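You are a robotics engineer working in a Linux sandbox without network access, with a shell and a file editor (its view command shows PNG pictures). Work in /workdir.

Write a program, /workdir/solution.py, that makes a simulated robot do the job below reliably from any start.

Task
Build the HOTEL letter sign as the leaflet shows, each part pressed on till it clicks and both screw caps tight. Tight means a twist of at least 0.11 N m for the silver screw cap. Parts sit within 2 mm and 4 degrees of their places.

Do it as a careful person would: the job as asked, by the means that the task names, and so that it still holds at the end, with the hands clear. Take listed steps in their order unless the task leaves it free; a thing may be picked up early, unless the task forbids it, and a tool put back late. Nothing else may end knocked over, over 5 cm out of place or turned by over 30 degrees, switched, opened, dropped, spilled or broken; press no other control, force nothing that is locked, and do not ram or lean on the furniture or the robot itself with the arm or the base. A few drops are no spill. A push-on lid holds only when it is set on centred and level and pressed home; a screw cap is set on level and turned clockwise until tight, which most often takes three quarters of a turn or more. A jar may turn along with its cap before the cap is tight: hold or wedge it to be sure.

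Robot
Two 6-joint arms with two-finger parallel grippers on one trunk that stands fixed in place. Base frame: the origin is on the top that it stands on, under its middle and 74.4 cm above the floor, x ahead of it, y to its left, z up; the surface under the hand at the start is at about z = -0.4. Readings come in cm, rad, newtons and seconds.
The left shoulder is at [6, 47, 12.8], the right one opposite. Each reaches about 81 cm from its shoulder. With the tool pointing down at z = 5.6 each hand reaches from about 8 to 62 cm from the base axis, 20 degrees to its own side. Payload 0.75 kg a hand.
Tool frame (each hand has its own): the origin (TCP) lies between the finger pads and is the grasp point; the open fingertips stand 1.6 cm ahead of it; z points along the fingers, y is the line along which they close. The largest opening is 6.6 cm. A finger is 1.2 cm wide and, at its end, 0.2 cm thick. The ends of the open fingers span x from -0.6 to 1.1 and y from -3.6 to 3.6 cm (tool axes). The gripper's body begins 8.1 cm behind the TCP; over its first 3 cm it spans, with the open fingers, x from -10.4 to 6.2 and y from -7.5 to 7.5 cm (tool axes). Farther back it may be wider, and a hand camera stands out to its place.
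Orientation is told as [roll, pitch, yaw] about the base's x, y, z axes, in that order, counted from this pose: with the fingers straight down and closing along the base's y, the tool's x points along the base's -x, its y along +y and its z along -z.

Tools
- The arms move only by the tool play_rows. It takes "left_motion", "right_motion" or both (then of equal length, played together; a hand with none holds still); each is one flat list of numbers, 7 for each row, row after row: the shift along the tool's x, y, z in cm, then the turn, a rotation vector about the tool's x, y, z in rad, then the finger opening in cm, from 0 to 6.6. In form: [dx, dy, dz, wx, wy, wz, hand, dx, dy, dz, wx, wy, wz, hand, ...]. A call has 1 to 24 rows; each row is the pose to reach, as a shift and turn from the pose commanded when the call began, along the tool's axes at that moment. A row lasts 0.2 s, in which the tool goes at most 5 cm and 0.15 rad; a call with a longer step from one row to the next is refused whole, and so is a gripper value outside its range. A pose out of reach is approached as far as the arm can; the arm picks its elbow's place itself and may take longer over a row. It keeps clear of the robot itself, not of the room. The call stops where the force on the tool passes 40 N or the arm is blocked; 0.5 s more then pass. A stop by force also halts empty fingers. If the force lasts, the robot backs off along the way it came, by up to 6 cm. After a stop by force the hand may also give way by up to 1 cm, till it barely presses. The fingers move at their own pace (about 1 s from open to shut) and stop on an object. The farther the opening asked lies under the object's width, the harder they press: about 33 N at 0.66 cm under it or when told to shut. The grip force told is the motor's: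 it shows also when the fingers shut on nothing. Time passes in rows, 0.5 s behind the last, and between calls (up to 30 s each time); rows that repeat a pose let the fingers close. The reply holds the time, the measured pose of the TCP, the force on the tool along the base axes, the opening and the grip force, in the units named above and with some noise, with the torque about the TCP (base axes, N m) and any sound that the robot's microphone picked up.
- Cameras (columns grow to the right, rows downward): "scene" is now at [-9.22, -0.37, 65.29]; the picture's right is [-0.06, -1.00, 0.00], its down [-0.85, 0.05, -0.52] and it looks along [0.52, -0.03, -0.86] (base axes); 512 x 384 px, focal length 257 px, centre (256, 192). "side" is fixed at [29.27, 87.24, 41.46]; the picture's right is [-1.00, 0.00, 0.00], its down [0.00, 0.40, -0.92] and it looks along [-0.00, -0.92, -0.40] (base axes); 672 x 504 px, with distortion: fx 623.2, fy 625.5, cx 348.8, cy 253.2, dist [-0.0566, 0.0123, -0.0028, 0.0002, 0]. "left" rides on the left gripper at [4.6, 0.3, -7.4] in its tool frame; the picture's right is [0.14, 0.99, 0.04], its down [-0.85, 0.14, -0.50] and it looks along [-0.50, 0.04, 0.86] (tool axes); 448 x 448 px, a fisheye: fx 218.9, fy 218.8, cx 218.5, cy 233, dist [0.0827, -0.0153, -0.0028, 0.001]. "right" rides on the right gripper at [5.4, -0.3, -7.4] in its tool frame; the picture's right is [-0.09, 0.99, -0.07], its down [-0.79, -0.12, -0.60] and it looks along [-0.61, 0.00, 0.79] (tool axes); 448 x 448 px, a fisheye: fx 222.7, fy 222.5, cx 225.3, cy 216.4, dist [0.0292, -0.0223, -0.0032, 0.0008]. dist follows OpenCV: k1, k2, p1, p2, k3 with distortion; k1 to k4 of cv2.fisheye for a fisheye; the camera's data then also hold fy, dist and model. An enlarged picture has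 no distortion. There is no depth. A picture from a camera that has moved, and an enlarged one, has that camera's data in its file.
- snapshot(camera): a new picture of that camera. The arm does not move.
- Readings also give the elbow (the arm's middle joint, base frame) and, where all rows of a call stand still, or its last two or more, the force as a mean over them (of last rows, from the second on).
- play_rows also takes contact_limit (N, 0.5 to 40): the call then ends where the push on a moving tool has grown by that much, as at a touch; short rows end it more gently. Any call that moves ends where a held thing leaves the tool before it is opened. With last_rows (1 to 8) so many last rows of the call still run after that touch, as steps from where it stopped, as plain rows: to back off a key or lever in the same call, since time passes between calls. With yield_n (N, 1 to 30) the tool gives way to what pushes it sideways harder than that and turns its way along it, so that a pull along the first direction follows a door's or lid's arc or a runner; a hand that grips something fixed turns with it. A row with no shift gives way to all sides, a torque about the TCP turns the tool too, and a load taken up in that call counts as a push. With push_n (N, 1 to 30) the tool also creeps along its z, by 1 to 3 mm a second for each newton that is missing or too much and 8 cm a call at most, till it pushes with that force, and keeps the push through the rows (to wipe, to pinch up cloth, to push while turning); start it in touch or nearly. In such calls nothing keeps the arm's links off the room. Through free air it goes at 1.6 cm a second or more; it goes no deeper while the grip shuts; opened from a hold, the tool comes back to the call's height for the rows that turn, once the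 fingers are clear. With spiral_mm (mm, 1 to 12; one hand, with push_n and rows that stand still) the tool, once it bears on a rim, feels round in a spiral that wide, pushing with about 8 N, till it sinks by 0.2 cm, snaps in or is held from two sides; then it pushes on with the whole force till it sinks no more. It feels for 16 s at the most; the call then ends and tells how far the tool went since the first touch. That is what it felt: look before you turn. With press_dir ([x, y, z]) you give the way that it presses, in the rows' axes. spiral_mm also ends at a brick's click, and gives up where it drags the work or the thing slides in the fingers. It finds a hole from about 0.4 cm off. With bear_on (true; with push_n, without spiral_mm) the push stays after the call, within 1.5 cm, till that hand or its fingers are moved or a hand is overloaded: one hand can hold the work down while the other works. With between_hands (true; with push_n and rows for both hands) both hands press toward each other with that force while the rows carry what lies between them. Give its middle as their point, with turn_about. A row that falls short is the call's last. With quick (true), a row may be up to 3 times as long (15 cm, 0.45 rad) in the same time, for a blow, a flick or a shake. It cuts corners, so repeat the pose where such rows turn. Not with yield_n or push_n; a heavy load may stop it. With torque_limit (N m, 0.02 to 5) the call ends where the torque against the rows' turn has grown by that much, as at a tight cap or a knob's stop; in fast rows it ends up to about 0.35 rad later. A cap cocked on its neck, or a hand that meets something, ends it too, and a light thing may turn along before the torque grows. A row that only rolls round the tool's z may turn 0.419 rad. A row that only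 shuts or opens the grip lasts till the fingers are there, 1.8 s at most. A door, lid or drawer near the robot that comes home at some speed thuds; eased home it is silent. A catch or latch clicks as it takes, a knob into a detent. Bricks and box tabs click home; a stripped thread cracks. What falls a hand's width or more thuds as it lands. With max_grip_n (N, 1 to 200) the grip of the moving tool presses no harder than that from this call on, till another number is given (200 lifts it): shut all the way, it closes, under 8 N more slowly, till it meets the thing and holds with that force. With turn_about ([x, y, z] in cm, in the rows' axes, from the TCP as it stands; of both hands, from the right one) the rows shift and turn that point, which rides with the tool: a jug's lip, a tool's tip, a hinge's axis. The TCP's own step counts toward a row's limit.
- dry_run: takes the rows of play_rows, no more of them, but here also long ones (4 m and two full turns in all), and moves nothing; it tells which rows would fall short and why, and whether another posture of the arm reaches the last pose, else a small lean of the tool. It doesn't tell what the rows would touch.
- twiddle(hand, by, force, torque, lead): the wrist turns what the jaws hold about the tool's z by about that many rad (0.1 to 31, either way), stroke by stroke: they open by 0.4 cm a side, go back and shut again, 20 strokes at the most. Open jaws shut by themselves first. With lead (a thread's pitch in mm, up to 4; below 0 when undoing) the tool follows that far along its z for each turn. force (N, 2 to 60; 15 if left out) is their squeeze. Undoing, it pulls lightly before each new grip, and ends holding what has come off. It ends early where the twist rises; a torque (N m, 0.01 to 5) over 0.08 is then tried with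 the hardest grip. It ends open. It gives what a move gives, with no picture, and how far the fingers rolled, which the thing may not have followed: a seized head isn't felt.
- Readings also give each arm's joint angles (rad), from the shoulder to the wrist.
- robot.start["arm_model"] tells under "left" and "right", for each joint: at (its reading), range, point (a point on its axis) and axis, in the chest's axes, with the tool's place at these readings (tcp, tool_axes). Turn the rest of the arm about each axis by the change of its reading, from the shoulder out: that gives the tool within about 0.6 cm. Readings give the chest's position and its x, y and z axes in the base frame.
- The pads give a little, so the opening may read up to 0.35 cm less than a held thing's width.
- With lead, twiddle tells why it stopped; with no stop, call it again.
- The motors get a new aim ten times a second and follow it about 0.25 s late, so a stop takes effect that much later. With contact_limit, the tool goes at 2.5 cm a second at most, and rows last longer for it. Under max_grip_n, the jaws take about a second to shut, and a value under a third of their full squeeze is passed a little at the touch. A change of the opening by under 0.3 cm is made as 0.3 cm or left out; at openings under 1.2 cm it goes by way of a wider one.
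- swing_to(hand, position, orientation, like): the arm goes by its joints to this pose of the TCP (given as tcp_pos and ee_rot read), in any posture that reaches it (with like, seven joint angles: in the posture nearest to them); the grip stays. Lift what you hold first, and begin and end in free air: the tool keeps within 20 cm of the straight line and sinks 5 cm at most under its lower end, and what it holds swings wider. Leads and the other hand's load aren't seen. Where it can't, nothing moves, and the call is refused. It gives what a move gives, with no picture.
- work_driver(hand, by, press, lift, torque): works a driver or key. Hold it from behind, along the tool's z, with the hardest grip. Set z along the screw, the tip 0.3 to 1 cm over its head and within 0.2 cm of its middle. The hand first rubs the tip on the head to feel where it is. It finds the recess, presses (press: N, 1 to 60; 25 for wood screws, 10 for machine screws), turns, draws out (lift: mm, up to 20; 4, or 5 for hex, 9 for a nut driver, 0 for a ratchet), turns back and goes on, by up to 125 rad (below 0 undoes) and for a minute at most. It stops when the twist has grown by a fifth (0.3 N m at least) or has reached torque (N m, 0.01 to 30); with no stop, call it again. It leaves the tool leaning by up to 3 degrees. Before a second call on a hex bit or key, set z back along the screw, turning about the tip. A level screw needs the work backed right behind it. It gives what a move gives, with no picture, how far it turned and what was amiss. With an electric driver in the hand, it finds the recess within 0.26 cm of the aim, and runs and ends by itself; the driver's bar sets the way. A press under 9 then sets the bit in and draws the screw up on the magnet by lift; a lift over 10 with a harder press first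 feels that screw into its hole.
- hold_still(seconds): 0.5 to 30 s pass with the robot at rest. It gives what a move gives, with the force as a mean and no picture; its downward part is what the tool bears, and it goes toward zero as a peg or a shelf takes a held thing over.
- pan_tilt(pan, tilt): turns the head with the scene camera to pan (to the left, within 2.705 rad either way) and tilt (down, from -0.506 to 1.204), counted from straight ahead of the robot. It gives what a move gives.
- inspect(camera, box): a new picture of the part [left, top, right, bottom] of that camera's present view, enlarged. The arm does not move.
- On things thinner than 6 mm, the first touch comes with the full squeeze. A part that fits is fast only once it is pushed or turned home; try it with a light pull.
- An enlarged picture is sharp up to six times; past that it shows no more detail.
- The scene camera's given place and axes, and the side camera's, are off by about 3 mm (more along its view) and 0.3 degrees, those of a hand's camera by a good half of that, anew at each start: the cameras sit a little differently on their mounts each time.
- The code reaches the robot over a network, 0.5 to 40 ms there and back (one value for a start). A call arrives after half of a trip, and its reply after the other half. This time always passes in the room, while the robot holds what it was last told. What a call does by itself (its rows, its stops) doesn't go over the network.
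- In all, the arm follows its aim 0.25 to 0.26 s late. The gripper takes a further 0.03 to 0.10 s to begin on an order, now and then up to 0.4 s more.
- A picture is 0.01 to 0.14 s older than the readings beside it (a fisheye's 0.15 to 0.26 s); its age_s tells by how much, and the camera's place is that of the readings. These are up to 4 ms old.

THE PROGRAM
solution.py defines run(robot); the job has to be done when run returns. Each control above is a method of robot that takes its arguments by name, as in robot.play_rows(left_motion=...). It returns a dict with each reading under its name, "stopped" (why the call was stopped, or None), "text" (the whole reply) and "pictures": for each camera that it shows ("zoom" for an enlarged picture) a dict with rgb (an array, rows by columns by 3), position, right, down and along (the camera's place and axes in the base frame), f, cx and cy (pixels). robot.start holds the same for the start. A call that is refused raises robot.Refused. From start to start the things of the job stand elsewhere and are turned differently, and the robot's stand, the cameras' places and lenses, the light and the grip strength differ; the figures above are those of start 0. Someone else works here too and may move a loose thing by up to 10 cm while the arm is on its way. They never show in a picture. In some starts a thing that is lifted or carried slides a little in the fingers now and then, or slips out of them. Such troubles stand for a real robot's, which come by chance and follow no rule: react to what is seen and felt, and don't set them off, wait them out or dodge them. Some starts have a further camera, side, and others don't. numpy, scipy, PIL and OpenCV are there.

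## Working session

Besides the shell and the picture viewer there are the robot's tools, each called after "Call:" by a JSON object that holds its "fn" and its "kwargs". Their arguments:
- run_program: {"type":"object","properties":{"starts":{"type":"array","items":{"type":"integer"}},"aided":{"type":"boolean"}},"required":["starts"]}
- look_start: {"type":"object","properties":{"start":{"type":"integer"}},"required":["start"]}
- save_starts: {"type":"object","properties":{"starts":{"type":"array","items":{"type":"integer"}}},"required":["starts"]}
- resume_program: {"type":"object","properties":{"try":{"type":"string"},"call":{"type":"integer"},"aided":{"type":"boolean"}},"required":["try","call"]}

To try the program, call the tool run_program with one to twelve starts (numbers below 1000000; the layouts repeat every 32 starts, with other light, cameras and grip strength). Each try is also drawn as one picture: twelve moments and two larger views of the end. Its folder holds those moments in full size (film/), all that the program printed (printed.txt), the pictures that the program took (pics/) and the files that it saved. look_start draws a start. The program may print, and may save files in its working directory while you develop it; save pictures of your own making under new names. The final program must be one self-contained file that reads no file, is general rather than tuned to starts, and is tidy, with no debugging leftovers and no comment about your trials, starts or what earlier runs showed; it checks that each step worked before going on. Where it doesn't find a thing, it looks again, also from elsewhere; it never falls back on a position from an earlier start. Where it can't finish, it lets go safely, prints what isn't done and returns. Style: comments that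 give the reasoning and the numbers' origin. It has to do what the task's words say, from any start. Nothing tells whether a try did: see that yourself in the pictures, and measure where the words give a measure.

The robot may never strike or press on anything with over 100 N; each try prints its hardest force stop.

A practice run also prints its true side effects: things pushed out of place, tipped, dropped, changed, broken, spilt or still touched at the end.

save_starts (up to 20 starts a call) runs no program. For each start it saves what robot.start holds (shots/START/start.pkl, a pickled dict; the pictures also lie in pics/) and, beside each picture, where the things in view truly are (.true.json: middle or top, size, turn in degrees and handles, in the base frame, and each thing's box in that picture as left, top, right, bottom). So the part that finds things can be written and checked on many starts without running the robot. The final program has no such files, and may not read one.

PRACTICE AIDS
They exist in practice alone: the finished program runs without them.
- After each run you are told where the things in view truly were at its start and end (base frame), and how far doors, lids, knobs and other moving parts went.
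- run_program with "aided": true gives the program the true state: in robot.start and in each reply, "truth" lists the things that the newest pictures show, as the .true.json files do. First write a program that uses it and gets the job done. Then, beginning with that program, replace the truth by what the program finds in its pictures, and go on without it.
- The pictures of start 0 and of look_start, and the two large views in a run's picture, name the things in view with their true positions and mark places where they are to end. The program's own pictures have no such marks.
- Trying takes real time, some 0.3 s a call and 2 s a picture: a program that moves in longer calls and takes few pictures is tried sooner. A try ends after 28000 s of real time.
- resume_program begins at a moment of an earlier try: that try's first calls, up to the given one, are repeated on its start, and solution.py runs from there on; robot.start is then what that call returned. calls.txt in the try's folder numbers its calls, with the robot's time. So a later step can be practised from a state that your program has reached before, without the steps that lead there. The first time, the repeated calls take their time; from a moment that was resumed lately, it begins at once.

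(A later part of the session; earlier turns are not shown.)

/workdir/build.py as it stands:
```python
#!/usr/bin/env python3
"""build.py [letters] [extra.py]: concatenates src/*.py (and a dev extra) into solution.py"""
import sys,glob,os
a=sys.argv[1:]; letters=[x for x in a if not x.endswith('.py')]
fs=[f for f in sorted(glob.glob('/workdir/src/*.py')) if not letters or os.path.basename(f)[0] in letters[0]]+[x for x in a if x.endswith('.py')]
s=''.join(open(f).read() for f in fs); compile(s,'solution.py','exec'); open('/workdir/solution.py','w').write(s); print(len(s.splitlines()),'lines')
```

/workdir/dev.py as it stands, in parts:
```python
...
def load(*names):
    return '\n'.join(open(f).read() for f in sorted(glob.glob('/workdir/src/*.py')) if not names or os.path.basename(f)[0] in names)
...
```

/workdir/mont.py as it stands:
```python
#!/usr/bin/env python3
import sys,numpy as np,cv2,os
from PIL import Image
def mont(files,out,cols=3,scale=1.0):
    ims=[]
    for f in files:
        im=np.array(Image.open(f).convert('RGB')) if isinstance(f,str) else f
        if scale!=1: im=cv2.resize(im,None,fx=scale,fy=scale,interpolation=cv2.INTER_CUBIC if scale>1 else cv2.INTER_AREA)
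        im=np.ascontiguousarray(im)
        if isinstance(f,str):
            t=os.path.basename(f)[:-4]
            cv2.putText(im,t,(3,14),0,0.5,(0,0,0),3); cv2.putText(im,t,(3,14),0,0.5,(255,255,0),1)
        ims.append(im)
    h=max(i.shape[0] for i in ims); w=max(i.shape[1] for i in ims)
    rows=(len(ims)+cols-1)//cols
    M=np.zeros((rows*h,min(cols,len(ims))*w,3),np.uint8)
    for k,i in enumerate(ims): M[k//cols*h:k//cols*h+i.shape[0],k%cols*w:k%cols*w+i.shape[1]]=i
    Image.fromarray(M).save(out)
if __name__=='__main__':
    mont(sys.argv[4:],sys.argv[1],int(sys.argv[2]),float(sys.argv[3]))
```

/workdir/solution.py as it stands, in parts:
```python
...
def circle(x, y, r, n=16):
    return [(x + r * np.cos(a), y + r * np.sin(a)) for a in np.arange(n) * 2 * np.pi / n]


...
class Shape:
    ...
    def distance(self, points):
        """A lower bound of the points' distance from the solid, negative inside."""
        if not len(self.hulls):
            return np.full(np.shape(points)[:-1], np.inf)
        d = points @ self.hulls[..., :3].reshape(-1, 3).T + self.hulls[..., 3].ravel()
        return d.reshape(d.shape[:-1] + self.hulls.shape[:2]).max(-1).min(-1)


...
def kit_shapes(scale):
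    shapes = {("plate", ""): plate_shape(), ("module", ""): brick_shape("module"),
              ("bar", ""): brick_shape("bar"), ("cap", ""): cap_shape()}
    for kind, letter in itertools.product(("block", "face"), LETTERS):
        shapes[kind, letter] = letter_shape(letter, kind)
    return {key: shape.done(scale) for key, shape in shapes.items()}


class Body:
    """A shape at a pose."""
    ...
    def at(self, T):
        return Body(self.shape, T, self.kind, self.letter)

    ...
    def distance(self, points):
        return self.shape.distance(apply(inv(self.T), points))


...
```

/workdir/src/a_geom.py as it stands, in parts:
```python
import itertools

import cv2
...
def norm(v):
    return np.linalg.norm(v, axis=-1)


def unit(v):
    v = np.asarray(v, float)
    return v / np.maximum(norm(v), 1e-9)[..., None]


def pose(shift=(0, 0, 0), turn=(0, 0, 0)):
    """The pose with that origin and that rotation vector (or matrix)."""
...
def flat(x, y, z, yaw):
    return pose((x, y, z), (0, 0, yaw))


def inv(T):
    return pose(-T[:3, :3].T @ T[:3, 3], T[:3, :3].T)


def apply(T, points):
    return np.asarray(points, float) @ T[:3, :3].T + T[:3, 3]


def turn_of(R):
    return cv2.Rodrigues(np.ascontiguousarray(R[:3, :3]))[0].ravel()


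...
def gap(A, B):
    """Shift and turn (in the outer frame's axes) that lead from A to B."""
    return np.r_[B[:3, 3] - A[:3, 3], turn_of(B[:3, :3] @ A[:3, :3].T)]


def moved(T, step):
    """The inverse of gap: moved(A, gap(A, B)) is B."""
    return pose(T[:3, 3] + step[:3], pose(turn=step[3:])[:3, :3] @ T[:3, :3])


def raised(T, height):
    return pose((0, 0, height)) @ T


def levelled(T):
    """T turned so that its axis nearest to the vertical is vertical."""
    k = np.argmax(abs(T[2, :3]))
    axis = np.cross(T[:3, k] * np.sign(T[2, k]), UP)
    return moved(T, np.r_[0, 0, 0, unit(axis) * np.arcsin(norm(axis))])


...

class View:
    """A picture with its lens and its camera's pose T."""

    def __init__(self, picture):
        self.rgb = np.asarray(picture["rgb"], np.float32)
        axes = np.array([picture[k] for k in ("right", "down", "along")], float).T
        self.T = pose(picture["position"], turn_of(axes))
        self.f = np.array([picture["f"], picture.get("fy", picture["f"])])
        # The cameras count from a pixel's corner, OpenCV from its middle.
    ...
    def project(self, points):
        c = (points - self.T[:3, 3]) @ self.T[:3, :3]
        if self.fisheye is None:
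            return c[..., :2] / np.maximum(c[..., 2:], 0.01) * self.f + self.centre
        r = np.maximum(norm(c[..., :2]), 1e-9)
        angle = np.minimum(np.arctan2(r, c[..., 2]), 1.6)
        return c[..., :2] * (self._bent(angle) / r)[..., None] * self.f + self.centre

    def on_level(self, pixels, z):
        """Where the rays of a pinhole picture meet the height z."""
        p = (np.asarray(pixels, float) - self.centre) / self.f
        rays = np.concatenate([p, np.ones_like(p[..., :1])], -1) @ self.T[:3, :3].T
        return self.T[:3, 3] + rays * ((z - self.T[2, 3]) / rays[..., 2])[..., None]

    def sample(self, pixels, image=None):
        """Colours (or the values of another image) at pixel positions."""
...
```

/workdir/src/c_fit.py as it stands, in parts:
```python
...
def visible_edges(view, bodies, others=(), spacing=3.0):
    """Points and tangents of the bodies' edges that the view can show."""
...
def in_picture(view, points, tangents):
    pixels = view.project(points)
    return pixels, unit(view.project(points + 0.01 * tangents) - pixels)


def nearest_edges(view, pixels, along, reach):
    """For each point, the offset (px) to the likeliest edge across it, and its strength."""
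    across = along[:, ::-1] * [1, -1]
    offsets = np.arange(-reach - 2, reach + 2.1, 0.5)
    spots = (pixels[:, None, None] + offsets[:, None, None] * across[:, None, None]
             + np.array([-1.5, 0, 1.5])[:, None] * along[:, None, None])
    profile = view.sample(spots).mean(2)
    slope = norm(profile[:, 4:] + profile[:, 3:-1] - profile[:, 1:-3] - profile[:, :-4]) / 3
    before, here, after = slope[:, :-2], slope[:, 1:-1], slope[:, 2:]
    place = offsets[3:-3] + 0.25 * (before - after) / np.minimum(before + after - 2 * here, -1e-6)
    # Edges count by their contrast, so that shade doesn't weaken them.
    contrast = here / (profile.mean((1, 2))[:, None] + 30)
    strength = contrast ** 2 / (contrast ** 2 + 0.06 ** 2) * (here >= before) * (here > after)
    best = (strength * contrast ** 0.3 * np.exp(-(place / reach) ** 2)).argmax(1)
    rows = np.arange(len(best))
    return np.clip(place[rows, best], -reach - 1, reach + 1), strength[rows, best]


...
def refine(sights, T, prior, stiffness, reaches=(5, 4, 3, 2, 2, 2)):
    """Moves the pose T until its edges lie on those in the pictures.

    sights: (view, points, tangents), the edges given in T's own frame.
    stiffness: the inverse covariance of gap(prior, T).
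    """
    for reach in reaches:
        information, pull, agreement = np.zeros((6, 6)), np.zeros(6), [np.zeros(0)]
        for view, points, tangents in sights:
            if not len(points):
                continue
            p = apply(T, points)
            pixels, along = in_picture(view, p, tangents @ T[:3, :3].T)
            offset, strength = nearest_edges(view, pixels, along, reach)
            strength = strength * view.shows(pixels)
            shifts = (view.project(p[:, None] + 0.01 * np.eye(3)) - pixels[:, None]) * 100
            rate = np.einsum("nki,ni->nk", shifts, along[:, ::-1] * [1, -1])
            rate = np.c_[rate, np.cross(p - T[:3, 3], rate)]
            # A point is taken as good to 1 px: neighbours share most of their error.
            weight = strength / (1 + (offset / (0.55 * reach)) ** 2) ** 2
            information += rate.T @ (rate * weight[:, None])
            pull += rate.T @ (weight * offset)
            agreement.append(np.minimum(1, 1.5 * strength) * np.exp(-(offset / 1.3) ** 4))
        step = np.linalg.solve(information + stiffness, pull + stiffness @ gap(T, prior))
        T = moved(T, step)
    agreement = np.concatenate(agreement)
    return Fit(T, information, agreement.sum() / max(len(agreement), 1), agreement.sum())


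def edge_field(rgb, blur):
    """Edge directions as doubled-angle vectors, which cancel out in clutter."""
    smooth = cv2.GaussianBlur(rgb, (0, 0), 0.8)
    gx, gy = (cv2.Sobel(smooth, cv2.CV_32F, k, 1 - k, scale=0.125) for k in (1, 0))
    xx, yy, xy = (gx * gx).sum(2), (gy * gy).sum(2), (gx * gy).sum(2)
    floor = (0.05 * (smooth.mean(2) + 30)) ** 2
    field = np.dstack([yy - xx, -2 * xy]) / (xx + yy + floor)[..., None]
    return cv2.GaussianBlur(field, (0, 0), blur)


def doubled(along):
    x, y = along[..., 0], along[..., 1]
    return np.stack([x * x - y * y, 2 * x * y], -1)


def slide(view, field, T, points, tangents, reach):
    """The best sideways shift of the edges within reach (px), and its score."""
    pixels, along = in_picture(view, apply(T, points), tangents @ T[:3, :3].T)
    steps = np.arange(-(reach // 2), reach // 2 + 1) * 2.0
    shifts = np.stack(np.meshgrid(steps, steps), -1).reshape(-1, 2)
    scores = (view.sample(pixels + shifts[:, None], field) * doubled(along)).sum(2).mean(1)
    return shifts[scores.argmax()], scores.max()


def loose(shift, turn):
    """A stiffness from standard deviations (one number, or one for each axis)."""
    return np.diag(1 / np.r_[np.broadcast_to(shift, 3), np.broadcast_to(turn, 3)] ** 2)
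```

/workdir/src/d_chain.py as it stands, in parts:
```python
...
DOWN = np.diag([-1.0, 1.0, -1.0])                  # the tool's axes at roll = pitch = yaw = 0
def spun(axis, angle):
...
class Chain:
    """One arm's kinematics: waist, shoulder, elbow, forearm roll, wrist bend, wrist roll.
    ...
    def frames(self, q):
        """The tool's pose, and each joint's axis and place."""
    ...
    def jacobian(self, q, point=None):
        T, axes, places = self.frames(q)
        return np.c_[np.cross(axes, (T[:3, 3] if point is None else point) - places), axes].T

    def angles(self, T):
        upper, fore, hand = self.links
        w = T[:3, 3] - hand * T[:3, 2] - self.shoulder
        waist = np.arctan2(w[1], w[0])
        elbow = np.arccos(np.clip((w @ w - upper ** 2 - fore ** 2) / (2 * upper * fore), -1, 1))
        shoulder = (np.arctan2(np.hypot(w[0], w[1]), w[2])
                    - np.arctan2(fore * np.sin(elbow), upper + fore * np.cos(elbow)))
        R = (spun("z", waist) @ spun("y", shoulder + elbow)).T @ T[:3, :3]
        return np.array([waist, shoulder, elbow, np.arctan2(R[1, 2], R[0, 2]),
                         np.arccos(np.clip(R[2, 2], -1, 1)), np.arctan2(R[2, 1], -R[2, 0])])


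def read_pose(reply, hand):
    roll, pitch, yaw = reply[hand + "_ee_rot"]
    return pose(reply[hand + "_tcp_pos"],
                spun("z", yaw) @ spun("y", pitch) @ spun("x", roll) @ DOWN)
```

Call:
{"fn": "run_program", "kwargs": {"starts": [8,5]}}

```text
start 8: the program ran to its end; ended at 623 s after 697 calls; force stops 0; side effects: none; picture: runs/006_start8/film.png
truly, at the start (base frame, cm): grey light module middle [58.2, 50.6, 1.6], turned 43.0 degrees; grey light module middle [56.0, 38.7, 1.6], turned 99.0 degrees; grey light module middle [54.3, 32.8, 1.6], turned -95.0 degrees; grey light module middle [55.4, 20.1, 1.6], turned -6.0 degrees; grey light module middle [50.2, 17.9, 1.6], turned -146.0 degrees; white letter h block middle [44.1, 26.5, 2.2], turned -97.0 degrees; white letter o block middle [42.5, 17.9, 2.2], turned -139.0 degrees; white letter t block middle [41.6, 52.9, 2.2], turned 137.0 degrees; white letter e block middle [44.3, 43.1, 2.2], turned -104.0 degrees; white letter l block middle [46.1, 35.2, 2.2], turned 89.0 degrees; yellow letter h face middle [43.8, 8.8, 1.4], turned 81.0 degrees; yellow letter o face middle [40.9, 0.5, 1.4], turned 61.0 degrees; yellow letter t face middle [34.5, -17.6, 1.4], turned -23.0 degrees; yellow letter e face middle [20.5, -14.2, 1.4], turned 134.0 degrees; yellow letter l face middle [40.1, -7.1, 1.4], turned -97.0 degrees; red light bar middle [51.4, 1.4, 1.7], turned 83.0 degrees
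truly, at the end (base frame, cm): grey light module middle [58.2, 50.6, 1.6], turned 43.0 degrees; grey light module middle [56.0, 38.7, 1.6], turned 99.0 degrees; grey light module middle [54.3, 32.8, 1.6], turned -95.0 degrees; grey light module middle [55.4, 20.1, 1.6], turned -6.0 degrees; grey light module middle [50.2, 17.9, 1.6], turned -146.0 degrees; white letter h block middle [44.1, 26.5, 2.2], turned -97.0 degrees; white letter o block middle [42.5, 17.9, 2.2], turned -139.0 degrees; white letter t block middle [41.6, 52.9, 2.2], turned 137.0 degrees; white letter e block middle [44.3, 43.1, 2.2], turned -104.0 degrees; white letter l block middle [46.1, 35.2, 2.2], turned 89.0 degrees; yellow letter h face middle [43.8, 8.8, 1.4], turned 81.0 degrees; yellow letter o face middle [40.9, 0.5, 1.4], turned 61.0 degrees; yellow letter t face middle [34.5, -17.6, 1.4], turned -23.0 degrees; yellow letter e face middle [20.5, -14.2, 1.4], turned 134.0 degrees; yellow letter l face middle [40.1, -7.1, 1.4], turned -97.0 degrees; red light bar middle [51.4, 1.4, 1.7], turned 83.0 degrees

start 5: the program ran to its end; ended at 615 s after 697 calls; force stops 0; side effects: none; picture: runs/006_start5/film.png
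truly, at the start (base frame, cm): grey light module middle [41.1, 40.1, 1.0], turned -3.0 degrees; grey light module middle [50.9, 22.9, 1.1], turned 132.0 degrees; grey light module middle [45.4, 18.5, 1.0], turned -173.0 degrees; grey light module middle [48.8, 13.2, 1.1], turned 64.0 degrees; grey light module middle [51.1, -0.1, 1.0], turned -85.0 degrees; white letter h block middle [40.7, 10.7, 1.7], turned 112.0 degrees; white letter o block middle [42.3, 3.8, 1.7], turned -69.0 degrees; white letter t block middle [35.1, 39.7, 1.7], turned 93.0 degrees; white letter e block middle [38.0, 28.5, 1.7], turned 109.0 degrees; white letter l block middle [40.2, 19.1, 1.7], turned -57.0 degrees; yellow letter h face middle [46.2, -36.0, 0.9], turned -2.0 degrees; yellow letter o face middle [43.3, -4.1, 0.9], turned 120.0 degrees; yellow letter t face middle [29.1, -33.3, 0.9], turned 141.0 degrees; yellow letter e face middle [43.2, -14.7, 0.9], turned 114.0 degrees; yellow letter l face middle [44.0, -22.5, 0.9], turned 51.0 degrees; red light bar middle [50.3, -12.5, 1.2], turned 94.0 degrees
truly, at the end (base frame, cm): grey light module middle [41.1, 40.1, 1.0], turned -3.0 degrees; grey light module middle [50.9, 22.9, 1.1], turned 132.0 degrees; grey light module middle [45.4, 18.5, 1.0], turned -173.0 degrees; grey light module middle [48.8, 13.2, 1.1], turned 64.0 degrees; grey light module middle [51.1, -0.1, 1.0], turned -85.0 degrees; white letter h block middle [40.7, 10.7, 1.7], turned 112.0 degrees; white letter o block middle [42.3, 3.8, 1.7], turned -69.0 degrees; white letter t block middle [35.1, 39.7, 1.7], turned 93.0 degrees; white letter e block middle [38.0, 28.5, 1.7], turned 109.0 degrees; white letter l block middle [40.2, 19.1, 1.7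], turned -57.0 degrees; yellow letter h face middle [46.2, -36.0, 0.9], turned -2.0 degrees; yellow letter o face middle [43.3, -4.1, 0.9], turned 120.0 degrees; yellow letter t face middle [29.1, -33.3, 0.9], turned 141.0 degrees; yellow letter e face middle [43.2, -14.7, 0.9], turned 114.0 degrees; yellow letter l face middle [44.0, -22.5, 0.9], turned 51.0 degrees; red light bar middle [50.3, -12.5, 1.2], turned 94.0 degrees
```

```bash
cd /workdir && cat > t9.py <<'E'
from dev import *
np.set_printoptions(precision=1,linewidth=200)
for s in (8,5):
    L=pickle.load(open(f'runs/006_start{s}/log.pkl','rb')); n=len(L)//4
    for b in range(4):
        B=L[b*n:(b+1)*n]; print(s,'q',np.round(B[0][1],2).tolist(),'swing',(B[0][2]-B[0][1])*1e3,'same',(B[1][2]-B[1][1])*1e3,round(B[1][3]-B[0][3],1))
        if b in((0,2) if s==8 else (1,)):
          for j in (0,1,2,4,5):
            print('  j',j,' '.join('%d'%round((q[j]-B[0][1][j])*1e3) for t,a,q,*_ in B if t=='j%d'%j))
        for tag in('dither','oneway'):
            E=np.array([q-a for t,a,q,*_ in B if t==tag])*1e3; print('  ',tag,E.mean(0),E.std(0))
E
python3 t9.py
```

```text
8 q [-0.79, 0.15, 1.91, 0.0, 1.08, -0.79] swing [ 3.8  4.4  2.5 -1.5  1.7  6.6] same [ 3.4  4.7  2.8 -1.6  1.   4.2] 0.7
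  j 0 5 4 4 3 3 5 7 8 10 12 12 13 13 13 13 13 10 7 6 2 0 -2 -3 -6 -8 -8 -8 -8 -8 -7 -7 -7
  j 1 6 12 12 15 18 22 25 25 32 35 35 34 33 33 31 31 29 26 24 21 21 19 13 9 7 7 7 6 7 6 6 6
  j 2 8 12 13 13 18 18 25 25 28 34 34 34 33 33 29 24 25 24 20 13 13 12 6 2 0 -2 -2 -3 -3 -2 1 4
  j 4 -1 3 2 2 15 15 15 14 14 14 14 14 14 14 14 10 10 10 1 1 1 1 1 -3 -3 -10 -10 -12 -7 -2 -2 -2
  j 5 1 1 1 4 4 4 4 4 6 7 7 10 12 12 13 13 13 13 11 11 11 12 -11 -7 -7 -12 -12 -6 -5 -5 -5 -4
   dither [ 0.1 12.   7.7 -0.3  1.4  0.4] [1.8 1.4 2.3 1.1 3.1 1.8]
   oneway [-1.8  3.3 17.4 -4.4 -4.1 -1.7] [3.  1.6 1.6 2.5 2.1 4.9]
8 q [-1.0, 0.54, 1.37, 0.0, 1.23, -2.0] swing [ 3.4  6.3 19.   0.5 -4.3  5.1] same [ 3.2  6.7 18.4  1.4 -3.7  0.6] 0.7
   dither [ 0.5 18.5  8.  -0.8  1.9  1. ] [1.4 2.4 3.6 1.1 2.  1.1]
   oneway [-4.6  6.4 17.  -1.8 -2.2 -5.5] [1.9 2.7 4.3 1.8 3.2 3.2]
8 q [-1.16, 0.94, 0.69, 0.0, 1.51, 0.34] swing [ 4.9 11.5 12.3  0.7  5.6 -8.3] same [ 4.9 11.5 12.3  0.7  5.6 -8.3] 0.7
  j 0 5 5 5 4 5 6 8 10 11 12 12 12 12 12 12 12 8 6 5 4 1 1 -1 -3 -5 -8 -9 -9 -9 -9 -8 -6
  j 1 17 20 19 20 24 24 26 38 37 38 39 41 39 40 40 40 39 40 39 34 32 34 33 29 21 18 17 18 19 18 18 18
  j 2 13 12 18 21 22 31 29 23 30 33 33 34 33 24 27 27 18 16 16 16 6 4 -5 -7 -5 -5 -5 -2 7 7 15 15
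  j 4 1 1 1 7 5 2 19 19 19 19 19 23 23 12 12 12 12 7 7 7 3 -1 -2 -2 -13 -13 -13 -13 -4 -2 -4 1
  j 5 0 0 1 1 7 7 7 7 7 13 13 13 13 12 12 12 12 11 11 11 2 2 2 2 2 -10 -10 -9 -9 -9 -9 1
   dither [-0.2 23.2  7.9  1.4  1.3 -1.1] [1.4 2.9 3.4 1.7 2.5 2.2]
   oneway [-4.5  8.5 19.4 -1.3 -2.7 -6.8] [1.4 2.7 6.  3.3 3.8 1.9]
8 q [-0.34, 0.3, 1.72, 0.0, 1.12, -0.84] swing [-3.9 25.   1.1  2.5  0.2  3.2] same [-4.  24.6  2.   2.5 -0.3  3. ] 0.7
   dither [-0.4 13.3 10.   0.1 -0.5 -0.4] [0.7 3.5 3.6 0.9 1.7 2.3]
   oneway [-3.6  4.2 18.6 -3.6 -4.9 -4.5] [1.3 1.6 1.8 2.3 2.2 1.9]
5 q [-0.79, 0.15, 1.91, 0.0, 1.08, -0.79] swing [ 9.   4.1 -1.4 -4.7  5.8 15.2] same [ 7.   4.1  0.1 -3.1  2.9 12.5] 0.7
   dither [-0.1 13.   9.6 -0.6 -2.7 -0.2] [0.9 2.  2.  1.4 1.8 1.1]
   oneway [-4.4  3.9 18.  -0.1 -4.7 -5.4] [1.9 1.4 1.6 2.2 2.  3.2]
5 q [-1.0, 0.54, 1.37, 0.0, 1.23, -2.0] swing [ 4.5  7.2 18.4 -2.1 -3.5 12.2] same [ 4.6  7.3 17.2 -2.2 -2.4 10.3] 0.7
  j 0 5 5 5 5 5 6 9 12 14 16 16 16 16 16 16 15 11 11 7 7 0 -1 -3 -5 -6 -8 -9 -9 -9 -9 -7 -5
  j 1 10 10 14 23 23 23 25 27 33 33 35 34 34 34 35 35 35 35 35 32 27 26 23 19 16 13 12 13 13 13 13 13
  j 2 11 12 12 13 21 20 23 24 33 33 32 32 31 32 30 23 20 20 20 12 11 9 4 4 1 -4 -4 -2 -4 -4 -2 -2
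  j 4 0 0 4 3 3 14 16 14 14 13 13 15 15 15 12 12 12 6 6 6 1 1 -4 -4 -4 -11 -11 -6 -6 -6 -6 -3
  j 5 -2 -2 2 4 4 4 4 4 9 17 17 17 17 12 12 12 10 9 9 9 9 2 1 1 1 -8 -8 -8 -8 -8 -8 -8
   dither [ 0.5 18.   8.2 -0.3  1.1  0.3] [0.9 1.9 1.5 1.1 2.4 1.1]
   oneway [-4.8  6.1 18.4 -0.1 -3.6 -5.7] [1.8 1.9 3.8 2.7 3.6 3.6]
5 q [-1.16, 0.94, 0.69, 0.0, 1.51, 0.34] swing [ 2.5  9.8 18.3  2.  -1.3 -5.7] same [ 2.5  9.9 18.6  2.  -1.6 -5.7] 0.7
   dither [-0.7 25.1  6.3  0.4  5.2 -2.3] [0.7 2.2 1.3 1.5 1.9 1.7]
   oneway [-4.6  9.7 18.7  0.2 -3.1 -5.1] [1.7 1.4 1.9 1.9 1.9 1.9]
5 q [-0.34, 0.3, 1.72, 0.0, 1.12, -0.84] swing [-1.8 23.6 -0.7 -1.3  2.5  8. ] same [-0.4 23.3  3.5 -2.9 -1.4  7.1] 0.7
   dither [-0.5 14.4  9.2 -0.4  0.2  0. ] [1.2 1.  1.8 1.4 1.8 1.9]
   oneway [-3.8  4.5 18.  -3.6 -4.3 -2.7] [0.9 0.7 1.2 1.5 1.7 2.1]
```

```bash
cd /workdir
python3 - <<'E'
import re
s=open('/workdir/src/c_fit.py').read()
i=s.index('def slide('); j=s.index('def loose(')
open('/workdir/x/slide.py','w').write('\n\n'+s[i:j])
s=s[:i]+'''def spread(shift, turn, axes=np.eye(3)):
    """A pose's covariance from standard deviations (one number, or one for each axis)."""
    root = np.kron(np.eye(2), axes[:3, :3]) * np.r_[np.broadcast_to(shift, 3), np.broadcast_to(turn, 3)]
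    return root @ root.T


def match(view, T, points, tangents, covariance, tries=4):
    """Like refine, but first combs through all poses that the covariance allows."""
    prior, starts = T, [T]
    some = np.linspace(0, len(points) - 1, min(len(points), 120)).astype(int)
    arms, t = points[some] @ T[:3, :3].T, tangents[some] @ T[:3, :3].T
    if len(some) >= 6:
        # Find the six independent ways to be off, and how many pixels each makes.
        root = np.linalg.cholesky(covariance)
        rate = edge_rates(view, T, arms + T[:3, 3], t)[2] @ root
        _, pixels, ways = np.linalg.svd(rate / np.sqrt(len(some)), full_matrices=False)
        # Cover 2.5 standard deviations either way at about 2 px.
        count = int(min(np.prod(np.maximum(1, 2.5 * pixels)), 12000))
        if count > 3:
            draws = np.random.default_rng(0).uniform(-2.5, 2.5, (2 * count, 6)) * (pixels > 0.4)
            steps = draws @ ways @ root.T
            scores = np.concatenate([agreements(view, T[:3, 3], arms, t, chunk)
                                     for chunk in np.array_split(steps, count // 500 + 1)])
            for _ in range(tries):
                best = scores.argmax()
                if scores[best] > 0:
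                    starts.append(moved(T, steps[best]))
                scores[norm((draws - draws[best]) * pixels) < 2.5] = -1
    stiffness = np.linalg.inv(covariance)
    fits = [refine([(view, points, tangents)], start, prior, stiffness) for start in starts]
    return max(fits, key=lambda f: f.count - gap(prior, f.T) @ stiffness @ gap(prior, f.T) / 2)


def agreements(view, origin, arms, tangents, steps):
    """How well edges lie along the picture's after each of many small steps."""
    turns = steps[:, None, 3:]
    swing = np.cross(turns, arms)
    points = origin + steps[:, None, :3] + arms + swing + np.cross(turns, swing) / 2
    pixels, along = in_picture(view, points, tangents + np.cross(turns, tangents))
    return (view.sample(pixels, view.field) * doubled(along)).sum(2).mean(1)
'''
s=s.replace('''            p = apply(T, points)
            pixels, along = in_picture(view, p, tangents @ T[:3, :3].T)
''','''            pixels, along, rate = edge_rates(view, T, apply(T, points), tangents @ T[:3, :3].T)
''').replace('''            shifts = (view.project(p[:, None] + 0.01 * np.eye(3)) - pixels[:, None]) * 100
            rate = np.einsum("nki,ni->nk", shifts, along[:, ::-1] * [1, -1])
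            rate = np.c_[rate, np.cross(p - T[:3, 3], rate)]
''','').replace('''def nearest_edges(''','''def edge_rates(view, T, points, tangents):
    """As in_picture, and how fast each edge moves sideways as T shifts and turns."""
    pixels, along = in_picture(view, points, tangents)
    shifts = (view.project(points[:, None] + 0.01 * np.eye(3)) - pixels[:, None]) * 100
    rate = np.einsum("nki,ni->nk", shifts, along[:, ::-1] * [1, -1])
    return pixels, along, np.c_[rate, np.cross(points - T[:3, 3], rate)]


def nearest_edges(''')
i=s.index('def edge_field('); j=s.index('def doubled(')
ef=s[i:j]; s=s[:i]+s[j:]
open('/workdir/src/c_fit.py','w').write(s)
a=open('/workdir/src/a_geom.py').read()
a=a.replace('import itertools\n','import functools\nimport itertools\n').replace('class View:',ef+'class View:')
a+='''
    @functools.cached_property
    def field(self):
        return edge_field(self.rgb, 1.5) * self.usable[..., None]
'''
open('/workdir/src/a_geom.py','w').write(a)
d=open('/workdir/src/d_chain.py').read()
d+='''

def roll_pitch_yaw(T):
    R = T[:3, :3] @ DOWN
    return [np.arctan2(R[2, 1], R[2, 2]), -np.arcsin(R[2, 0]), np.arctan2(R[1, 0], R[0, 0])]


class Calibration:
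    """Learns from the hand camera where the tool truly is (a Kalman filter).

    The readings are off by several degrees, but in an orderly way: each joint
    has an offset and bends with its load. The rest of the state ties the base
    to the scene camera's picture of the bench, which is shifted, tilted and
    (as the kit's size is only estimated) scaled about that camera.
    """

    PARTS = dict(offset=[0.035] * 6, bend=[0.02] * 6, shift=[0.6] * 3, tilt=[0.003] * 3,
                 scale=[0.012], tool=[0.1] * 3 + [0.004] * 3, local=[0.08] * 3 + [0.004] * 3)

    def __init__(self, chain, mount, eye):
        self.chain, self.mount, self.eye = chain, mount, eye
        self.deviations = np.concatenate(list(self.PARTS.values()))
        self.state, self.covariance = 0 * self.deviations, np.diag(self.deviations ** 2)
        self.last_q = np.zeros(6)

    def poses(self, q, state=None):
        """The true poses of the tool and of its camera."""
        offset, bend, shift, tilt, scale, tool, local = np.split(
            self.state if state is None else state, (6, 12, 15, 18, 19, 25))
        T = self.chain.tool(q + offset + bend * self.chain.leverage(q) / 40)
        p = T[:3, 3]
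        shift = shift + np.cross(tilt, p - self.chain.shoulder) + scale * (p - self.eye)
        T = moved(T, np.r_[shift, tilt] + local) @ pose(tool[:3], tool[3:])
        return T, T @ pose(self.mount[:3, 3] * (1 + scale), self.mount[:3, :3])

    def angles(self, T):
        """The readings at which the tool is truly at T."""
        read = T
        for _ in range(5):
            q = self.chain.angles(read)
            read = self.chain.tool(q) @ inv(self.poses(q)[0]) @ T
        return self.chain.angles(read)

    def _rates(self, q):
        camera = self.poses(q)[1]
        return np.array([gap(camera, self.poses(q, self.state + step)[1]) / 1e-3
                         for step in 1e-3 * np.eye(len(self.state))]).T

    def expect(self, q):
        """The camera's pose and its covariance. What was learnt locally fades with distance."""
        keep = np.ones(len(self.state))
        keep[-6:] = 0.9 * np.exp(-norm(q - self.last_q) / 0.5)
        self.state, self.last_q = self.state * keep, q
        self.covariance = (self.covariance * np.outer(keep, keep)
                           + np.diag((1 - keep ** 2) * self.deviations ** 2))
        H = self._rates(q)
        return self.poses(q)[1], H @ self.covariance @ H.T

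    def learn(self, q, camera, information):
        H, P = self._rates(q), self.covariance
        S = H @ P @ H.T
        for _ in range(3):
            self.state = self.state + P @ H.T @ np.linalg.solve(S, gap(self.poses(q)[1], camera))
        self.covariance = P - P @ H.T @ np.linalg.solve(np.eye(6) + information @ S, information) @ H @ P
'''
d=d.replace('''    def angles(self, T):
        upper''','''    def leverage(self, q):
        """The lever (cm) that the hand's weight, some 12 cm behind the TCP, has on each joint."""
        T, axes, places = self.frames(q)
        arms = T[:3, 3] - 12 * T[:3, 2] - places
        return axes[:, 1] * arms[:, 0] - axes[:, 0] * arms[:, 1]

    def angles(self, T):
        upper''')
open('/workdir/src/d_chain.py','w').write(d)
E
cat > src/e_arm.py <<'E'


# A finger's cross-sections (x0, x1, inner y, outer y, z) in the tool's frame,
# y counted from half the opening; measured in the hand and side cameras'
# pictures. The fingers meet at their tips only.
FINGER = [(-0.15, 0.85, 0.0, 0.1, 1.55), (-0.7, 1.15, 0.15, 0.78, 0.05),
          (-1.82, 1.75, 0.46, 2.15, -3.0), (-2.4, 2.5, 0.6, 2.7, -4.6), (-2.4, 2.6, 0.6, 2.7, -8.1)]
TIP = np.array([0.35, 0.0, 1.55])                  # midway between the fingertips
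WIDEST = 6.6
# Each joint sticks until its aim is about this far away (measured in small steps).
DEAD_BAND = np.array([0.008, 0.02, 0.02, 0.008, 0.008, 0.012])


def finger_corners(opening, side):
    """The corners of one finger's cross-sections, inner ones first."""
    return np.array([[(x, side * (opening / 2 + y), z) for y in (y0, y1) for x in (x0, x1)]
                     for x0, x1, y0, y1, z in FINGER])


class Arm:
    """Moves one arm, and knows where its tool truly is."""

    def __init__(self, robot, name, eye):
        self.robot, self.name = robot, name
        start = robot.start
        self.chain = Chain(start["arm_model"][name], np.array(start["chest position"]))
        self.note(robot.hold_still(seconds=0.5))
        self.aim, self.opening = None, self.width
        mount = inv(self.chain.tool(self.q)) @ self.snapshot().T
        self.calibration = Calibration(self.chain, mount, eye)

    def note(self, reply):
        self.reply = reply
        self.q = self.chain.angles(read_pose(reply, self.name))
        self.width = reply[self.name + "_gripper_width"]
        return reply

    @property
    def T(self):
        return self.calibration.poses(self.q)[0]

    def snapshot(self):
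        return View(self.robot.snapshot(camera=self.name)["pictures"][self.name])

    def find_mount(self):
        """Corrects the camera's place on the hand by the outline of the open fingers."""
        view = self.snapshot()
        view.T = self.calibration.mount
        lines = []
        for side in (-1, 1):
            tip, _, root = finger_corners(self.width, side)[:3]
            lines += [(tip[0], root[0], 20), (tip[3], root[3], 20), (tip[0], tip[1], 6)]
        points = np.vstack([a + np.linspace(0.12, 0.8, n)[:, None] * (b - a) for a, b, n in lines])
        tangents = np.vstack([[unit(b - a)] * n for a, b, n in lines])
        fit = match(view, np.eye(4), points, tangents, spread(0.2, 1e-4))
        if fit.score > 0.5:
            self.calibration.mount = inv(fit.T) @ view.T
        return fit.score > 0.5

    def picture(self):
        """A picture of the hand camera, without the fingers and the lens's black corners."""
        view = self.snapshot()
        view.T = self.calibration.mount
        view.usable[:] = 0
        cv2.circle(view.usable, np.int32(view.centre), int(1.2 * view.f[0]), 1, -1)
        for side in (-1, 1):
            corners = finger_corners(self.width, side)
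            for a, b in zip(corners, corners[1:]):
                slices = view.project(np.linspace(a, b, 5))
                for pair in zip(slices, slices[1:]):
                    cv2.fillConvexPoly(view.usable, cv2.convexHull(np.int32(np.vstack(pair).round())), 0)
        view.usable = cv2.erode(view.usable, np.ones((7, 7)), borderValue=0)
        view.T = self.calibration.poses(self.q)[1]
        return view

    def look(self, landmarks, others=()):
        """Takes a picture and finds the camera's pose from the things in it."""
        view = self.picture()
        view.T, covariance = self.calibration.expect(self.q)
        expected, origin = view.T, pose(view.T[:3, 3])
        T = origin
        for first in (True, False):
            points, tangents = visible_edges(view, landmarks, others)
            view.T, points = expected, points - origin[:3, 3]
            fit = (match(view, T, points, tangents, 2 * covariance) if first else
                   refine([(view, points, tangents)], T, origin, np.linalg.inv(2 * covariance), (3, 2, 2)))
            T = fit.T
            view.T = origin @ inv(T) @ expected
        view.fit, view.surprise = fit, gap(expected, view.T)
        if fit.score > 0.5:
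            self.calibration.learn(self.q, view.T, fit.information / 2)
        else:
            view.T = expected
        return view

    def sag(self, q):
        """How far gravity keeps each joint from its aim (fitted to the readings)."""
        upper, fore, hand = np.sin(q[1]), np.sin(q[1] + q[2]), self.chain.leverage(q)
        return np.array([0, 16 * upper + 11 * fore, 8.7 * fore, 0, 0, 0]) / 1000

    def swing(self, q):
        """Goes to an absolute pose, after which the robot's aim is known again."""
        aim = q - self.sag(q)
        T = self.chain.tool(aim)
        reply = self.robot.swing_to(hand=self.name, position=T[:3, 3].tolist(),
                                    orientation=list(map(float, roll_pitch_yaw(T))))
        self.aim = aim
        return self.note(reply)

    def play(self, aims, opening=None, **options):
        """Plays rows that lead through these joint aims."""
        self.opening = self.opening if opening is None else float(np.clip(opening, 0, WIDEST))
        for chunk in np.array_split(aims, (len(aims) + 23) // 24):
            back = inv(self.chain.tool(self.aim))
            steps = [back @ self.chain.tool(aim) for aim in chunk]
            rows = np.ravel([np.r_[step[:3, 3], turn_of(step), self.opening] for step in steps])
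            self.note(self.robot.play_rows(**{self.name + "_motion": rows.tolist()}, **options))
            self.aim = chunk[-1]
        return self.reply

    def line(self, aim, step=3.0):
        """The aims on the way to this one, in steps that a row allows."""
        size = gap(self.chain.tool(self.aim), self.chain.tool(aim))
        n = int(max(norm(size[:3]) / step, norm(size[3:]) / 0.12, abs(aim - self.aim).max() / 0.12)) + 1
        return list(np.linspace(self.aim, aim, n + 1)[1:])

    def go(self, T, opening=None, step=3.0):
        q = self.calibration.angles(T)
        aim = q - self.sag(q)
        return self.play(self.line(aim, step) + [aim], opening)

    def settle(self, T, within=0.08, tries=8):
        """Brings the tool to T. The aim swings through the joints' dead band and
        dies down, which leaves them near its middle; what remains is taken off the aim."""
        q = self.calibration.angles(T)
        aim = q - self.sag(q)
        fading = np.linspace(1, 0, 17)[:, None] * np.resize([1, 1, -1, -1], 17)[:, None]
        for attempt in range(tries):
            self.play(self.line(aim, 1.0) + list(aim + fading * DEAD_BAND))
            miss = gap(self.T, T)
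            if norm(miss * [1, 1, 0.5, 3, 3, 6]) < within:
                break
            aim = aim + (q - self.q) / (attempt + 1.5)
        return attempt, miss
E
cat > x/devworld.py <<'E'


import pickle, time
np.set_printoptions(precision=3,suppress=True,linewidth=200)
LOG=open('log.txt','w')
def log(*a): print(*a,file=LOG,flush=True)
def stitch(tiles):
    cx=max(t['cx'] for t in tiles); cy=max(t['cy'] for t in tiles)
    W=int(max(cx-t['cx'] for t in tiles))+512; H=int(max(cy-t['cy'] for t in tiles))+384
    acc=np.zeros((H,W,4),np.float32)
    for t in tiles:
        M=np.float32([[1,0,cx-t['cx']],[0,1,cy-t['cy']]])
        acc+=cv2.warpAffine(np.dstack([t['rgb'],np.ones((384,512))]).astype(np.float32),M,(W,H))
    d=dict(tiles[0]); d.update(cx=cx,cy=cy,rgb=(acc[...,:3]/np.maximum(acc[...,3:],1e-6)).astype(np.uint8)); return d
def draw(view,pts,name,k=2):
    im=cv2.resize(view.rgb*(.6+.4*view.usable[...,None]),None,fx=k,fy=k,interpolation=cv2.INTER_CUBIC).clip(0,255).astype('u1')
    for u in (view.project(pts)+.5)*k-.5:
        if 0<=u[0]<im.shape[1]-1 and 0<=u[1]<im.shape[0]-1: im[int(u[1]):int(u[1])+2,int(u[0]):int(u[0])+2]=(255,0,0)
    cv2.imwrite(name+'.jpg',im[...,::-1],[1,95])
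def fit_body(v,b,others,cov):
    T0=b.T
    p,t=visible_edges(v,[b],others); f=match(v,b.T,apply(inv(b.T),p),t@b.T[:3,:3],cov); b=b.at(f.T)
    p,t=visible_edges(v,[b],others); return refine([(v,apply(inv(b.T),p),t@b.T[:3,:3])],b.T,T0,np.linalg.inv(cov),(3,2,2))
def devworld(robot):
    robot.swing_to(hand='right',position=[25,-47,26],orientation=[0,0,0])
    robot.swing_to(hand='left',position=[25,47,26],orientation=[0,0,0])
    robot.pan_tilt(pan=0,tilt=1.0)
    r=robot.snapshot(camera='scene'); p=r['pictures']['scene']; T=r['truth']
    z=min(6,1150/p['f']); w,h=512/z,384/z
    u=View(p).project(np.array([[62,56,3],[62,-52,3],[8,36,0],[8,-36,0],[25,50,0],[25,-50,0]]))
    lo,hi=u.min(0),u.max(0)
    nx,ny=int(np.ceil((hi[0]-lo[0])/w)),int(np.ceil((hi[1]-lo[1])/h))
    v=View(stitch([robot.inspect(camera='scene',box=[x,y,x+w,y+h])['pictures']['zoom'] for y in np.linspace(lo[1],hi[1]-h,ny) for x in np.linspace(lo[0],hi[0]-w,nx)]))
    bar=[t for t in T if 'bar' in t['name']][0]; k=bar['size'][0]/18
    S=kit_shapes(k); z=bar['foot_top_z'][0]+1.1*k
    im=cv2.GaussianBlur(v.rgb,(0,0),1)
    m=((im[...,2]>im[...,0]*1.25)&(im[...,2]>im[...,1]*1.15)).astype('u1')
    c=max(cv2.findContours(m,cv2.RETR_EXTERNAL,cv2.CHAIN_APPROX_NONE)[0],key=cv2.contourArea)[:,0]
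    (x,y),(w,h),a=cv2.minAreaRect(v.on_level(c,z)[:,:2].astype('f4'))
    pl=Body(S['plate',''],flat(x,y,z,np.radians(a if w>h else a+90)%np.pi-np.pi),'plate')
    pl.T=fit_body(v,pl,[],spread((.5,.5,.001),(.005,.005,.01))).T
    f=fit_body(v,pl,[],spread(.3,.01)); pl.T=f.T; log('plate',f.score,pl.T[:3,3],pl.T[:2,2],k)
    C=levelled(pl.T)@inv(pl.T); pl.T=C@pl.T; v.T=C@v.T
    B=[pl]
    for t in T:
        w=t['name'].split(); kind=w[-1]; L=w[2].upper() if len(w)==4 else ''
        if t['tilt']: continue
        c=np.array(t['centre'])-[0,0,0.23 if kind=='block' else 0]+[0,0,pl.T[2,3]-z]
        B.append(Body(S[kind,L],flat(*c,np.radians(t['yaw'])),kind,L))
    for b in B[1:]:
        f=fit_body(v,b,[],spread((.5,.5,.001),(.001,.001,.02))); b.T=f.T; b.score=f.score
    log([round(b.score,2) for b in B[1:]])
    return v,B,k,S
E
cat > x/press.py <<'E'

def run(robot):
    v,B,k,S=devworld(robot); pl=B[0]
    arm=Arm(robot,'left',v.T[:3,3]); n=[0]
    def look(tag,others=()):
        t=time.time(); h=arm.look(B,others); n[0]+=1
        log(n[0],tag,round(h.fit.score,2),int(h.fit.count),h.surprise,round(time.time()-t,2),'scale',arm.calibration.state[18].round(4))
        if n[0] in(1,7): draw(h,visible_edges(h,B,others)[0],'look%d'%n[0])
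        return h
    P=apply(pl.T,[-12,-2,0])
    D=lambda p,yaw=0,lean=0:pose(p,spun('z',yaw)@spun('y',lean)@DOWN)
    arm.swing(arm.chain.angles(D(P+[0,0,20])))
    M=arm.calibration.mount; log(arm.find_mount(),gap(M,arm.calibration.mount))
    look('high')
    for p,yaw,lean in(((5,10,12),.5,0),((0,-10,9),-1,0),((8,0,9),-1,-.5),((0,0,8),.6,.5),((0,0,8),.6,-.5),((0,0,2),0,0)):
        arm.go(D(P+p,yaw,lean),opening=6.6 if p[2]>3 else 0); log(arm.settle(D(P+p,yaw,lean)),'lag',(arm.q-arm.aim-arm.sag(arm.q))*1e3,arm.chain.leverage(arm.q)); look('x')
    K=np.array([43,265,227,10,37,10.])*100
    def report(tag,r):
        h=arm.picture(); E=pose(h.T[:3,3]); p,t=visible_edges(h,B); f=match(h,E,p-E[:3,3],t,spread(.5,.02)); C=E@inv(f.T)@h.T
        T=C@inv(arm.calibration.poses(arm.q)[1])@arm.T; qt=arm.calibration.angles(T)
        F=np.array(r.get('left_mean force',r['left_contact_force']))
        log(tag,r['stopped'],'F',F,'tip',apply(T,TIP)-P,'turn',gap(T0,T)[3:],round(f.score,2),'\n    q-aim',(arm.q-arm.aim-arm.sag(arm.q))*1e3,'true-q',(qt-arm.q)*1e3,'tau',arm.chain.jacobian(arm.q).T@np.r_[F,np.array(r['left_ft_torque'])*100]/100)
    T0=D(P+[.35,0,1.55]); q=arm.calibration.angles(T0)
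    arm.settle(raised(T0,.3)); look('low')
    for F in (0,4,8,14,20,28,36,20,0):
        aim=q-arm.sag(q)+arm.chain.jacobian(q,apply(arm.chain.tool(q),TIP))[2]*-F/K
        report(F,arm.play(arm.line(aim,.2)+[aim]*3))
    log(arm.reply['text'])
    arm.settle(raised(T0,.3)); look('low')
    for F in (8,20):
        report('push%d'%F,arm.play([arm.aim]*15,push_n=F))
    log(arm.reply['text'])
    arm.swing(arm.calibration.angles(raised(T0,3))); report('up',arm.reply)
E
./build.py abcde x/devworld.py x/press.py
```

```text
903 lines
```

Call:
{"fn": "run_program", "kwargs": {"starts": [8,5], "aided": true}}

```text
start 8: the program ran to its end; ended at 183 s after 85 calls; force stops 0; side effects: none; picture: runs/007_start8/film.png
truly, at the start (base frame, cm): grey light module middle [58.2, 50.6, 1.6], turned 43.0 degrees; grey light module middle [56.0, 38.7, 1.6], turned 99.0 degrees; grey light module middle [54.3, 32.8, 1.6], turned -95.0 degrees; grey light module middle [55.4, 20.1, 1.6], turned -6.0 degrees; grey light module middle [50.2, 17.9, 1.6], turned -146.0 degrees; white letter h block middle [44.1, 26.5, 2.2], turned -97.0 degrees; white letter o block middle [42.5, 17.9, 2.2], turned -139.0 degrees; white letter t block middle [41.6, 52.9, 2.2], turned 137.0 degrees; white letter e block middle [44.3, 43.1, 2.2], turned -104.0 degrees; white letter l block middle [46.1, 35.2, 2.2], turned 89.0 degrees; yellow letter h face middle [43.8, 8.8, 1.4], turned 81.0 degrees; yellow letter o face middle [40.9, 0.5, 1.4], turned 61.0 degrees; yellow letter t face middle [34.5, -17.6, 1.4], turned -23.0 degrees; yellow letter e face middle [20.5, -14.2, 1.4], turned 134.0 degrees; yellow letter l face middle [40.1, -7.1, 1.4], turned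 -97.0 degrees; red light bar middle [51.4, 1.4, 1.7], turned 83.0 degrees
truly, at the end (base frame, cm): grey light module middle [58.2, 50.6, 1.6], turned 43.0 degrees; grey light module middle [56.0, 38.7, 1.6], turned 99.0 degrees; grey light module middle [54.3, 32.8, 1.6], turned -95.0 degrees; grey light module middle [55.5, 20.1, 1.6], turned -6.0 degrees; grey light module middle [50.2, 17.9, 1.6], turned -146.0 degrees; white letter h block middle [44.1, 26.5, 2.2], turned -97.0 degrees; white letter o block middle [42.5, 17.9, 2.2], turned -139.0 degrees; white letter t block middle [41.6, 52.9, 2.2], turned 137.0 degrees; white letter e block middle [44.3, 43.0, 2.2], turned -104.0 degrees; white letter l block middle [46.1, 35.2, 2.2], turned 89.0 degrees; yellow letter h face middle [43.8, 8.8, 1.4], turned 81.0 degrees; yellow letter o face middle [40.9, 0.5, 1.4], turned 61.0 degrees; yellow letter t face middle [34.5, -17.6, 1.4], turned -23.0 degrees; yellow letter e face middle [20.5, -14.2, 1.4], turned 134.0 degrees; yellow letter l face middle [40.1, -7.1, 1.4], turned -97.0 degrees; red light bar middle [51.4, 1.4, 1.7], turned 83.0 degrees

start 5: the program ran to its end; ended at 136 s after 73 calls; force stops 0; side effects: none; picture: runs/007_start5/film.png
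truly, at the start (base frame, cm): grey light module middle [41.1, 40.1, 1.0], turned -3.0 degrees; grey light module middle [50.9, 22.9, 1.1], turned 132.0 degrees; grey light module middle [45.4, 18.5, 1.0], turned -173.0 degrees; grey light module middle [48.8, 13.2, 1.1], turned 64.0 degrees; grey light module middle [51.1, -0.1, 1.0], turned -85.0 degrees; white letter h block middle [40.7, 10.7, 1.7], turned 112.0 degrees; white letter o block middle [42.3, 3.8, 1.7], turned -69.0 degrees; white letter t block middle [35.1, 39.7, 1.7], turned 93.0 degrees; white letter e block middle [38.0, 28.5, 1.7], turned 109.0 degrees; white letter l block middle [40.2, 19.1, 1.7], turned -57.0 degrees; yellow letter h face middle [46.2, -36.0, 0.9], turned -2.0 degrees; yellow letter o face middle [43.3, -4.1, 0.9], turned 120.0 degrees; yellow letter t face middle [29.1, -33.3, 0.9], turned 141.0 degrees; yellow letter e face middle [43.2, -14.7, 0.9], turned 114.0 degrees; yellow letter l face middle [44.0, -22.5, 0.9], turned 51.0 degrees; red light bar middle [50.3, -12.5, 1.2], turned 94.0 degrees
truly, at the end (base frame, cm): grey light module middle [41.1, 40.1, 1.0], turned 179.0 degrees; grey light module middle [50.9, 22.9, 1.1], turned 132.0 degrees; grey light module middle [45.4, 18.5, 1.0], turned -172.0 degrees; grey light module middle [48.8, 13.2, 1.1], turned 64.0 degrees; grey light module middle [51.1, -0.1, 1.0], turned -85.0 degrees; white letter h block middle [40.7, 10.7, 1.7], turned 112.0 degrees; white letter o block middle [42.3, 3.8, 1.7], turned -69.0 degrees; white letter t block middle [35.1, 39.7, 1.7], turned 93.0 degrees; white letter e block middle [38.0, 28.5, 1.7], turned 109.0 degrees; white letter l block middle [40.2, 19.1, 1.7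], turned -57.0 degrees; yellow letter h face middle [46.2, -36.0, 0.9], turned -2.0 degrees; yellow letter o face middle [43.3, -4.1, 0.9], turned 120.0 degrees; yellow letter t face middle [29.1, -33.3, 0.9], turned 141.0 degrees; yellow letter e face middle [43.2, -14.7, 0.9], turned 114.0 degrees; yellow letter l face middle [44.0, -22.5, 0.9], turned 51.0 degrees; red light bar middle [50.4, -12.5, 1.2], turned 94.0 degrees
```

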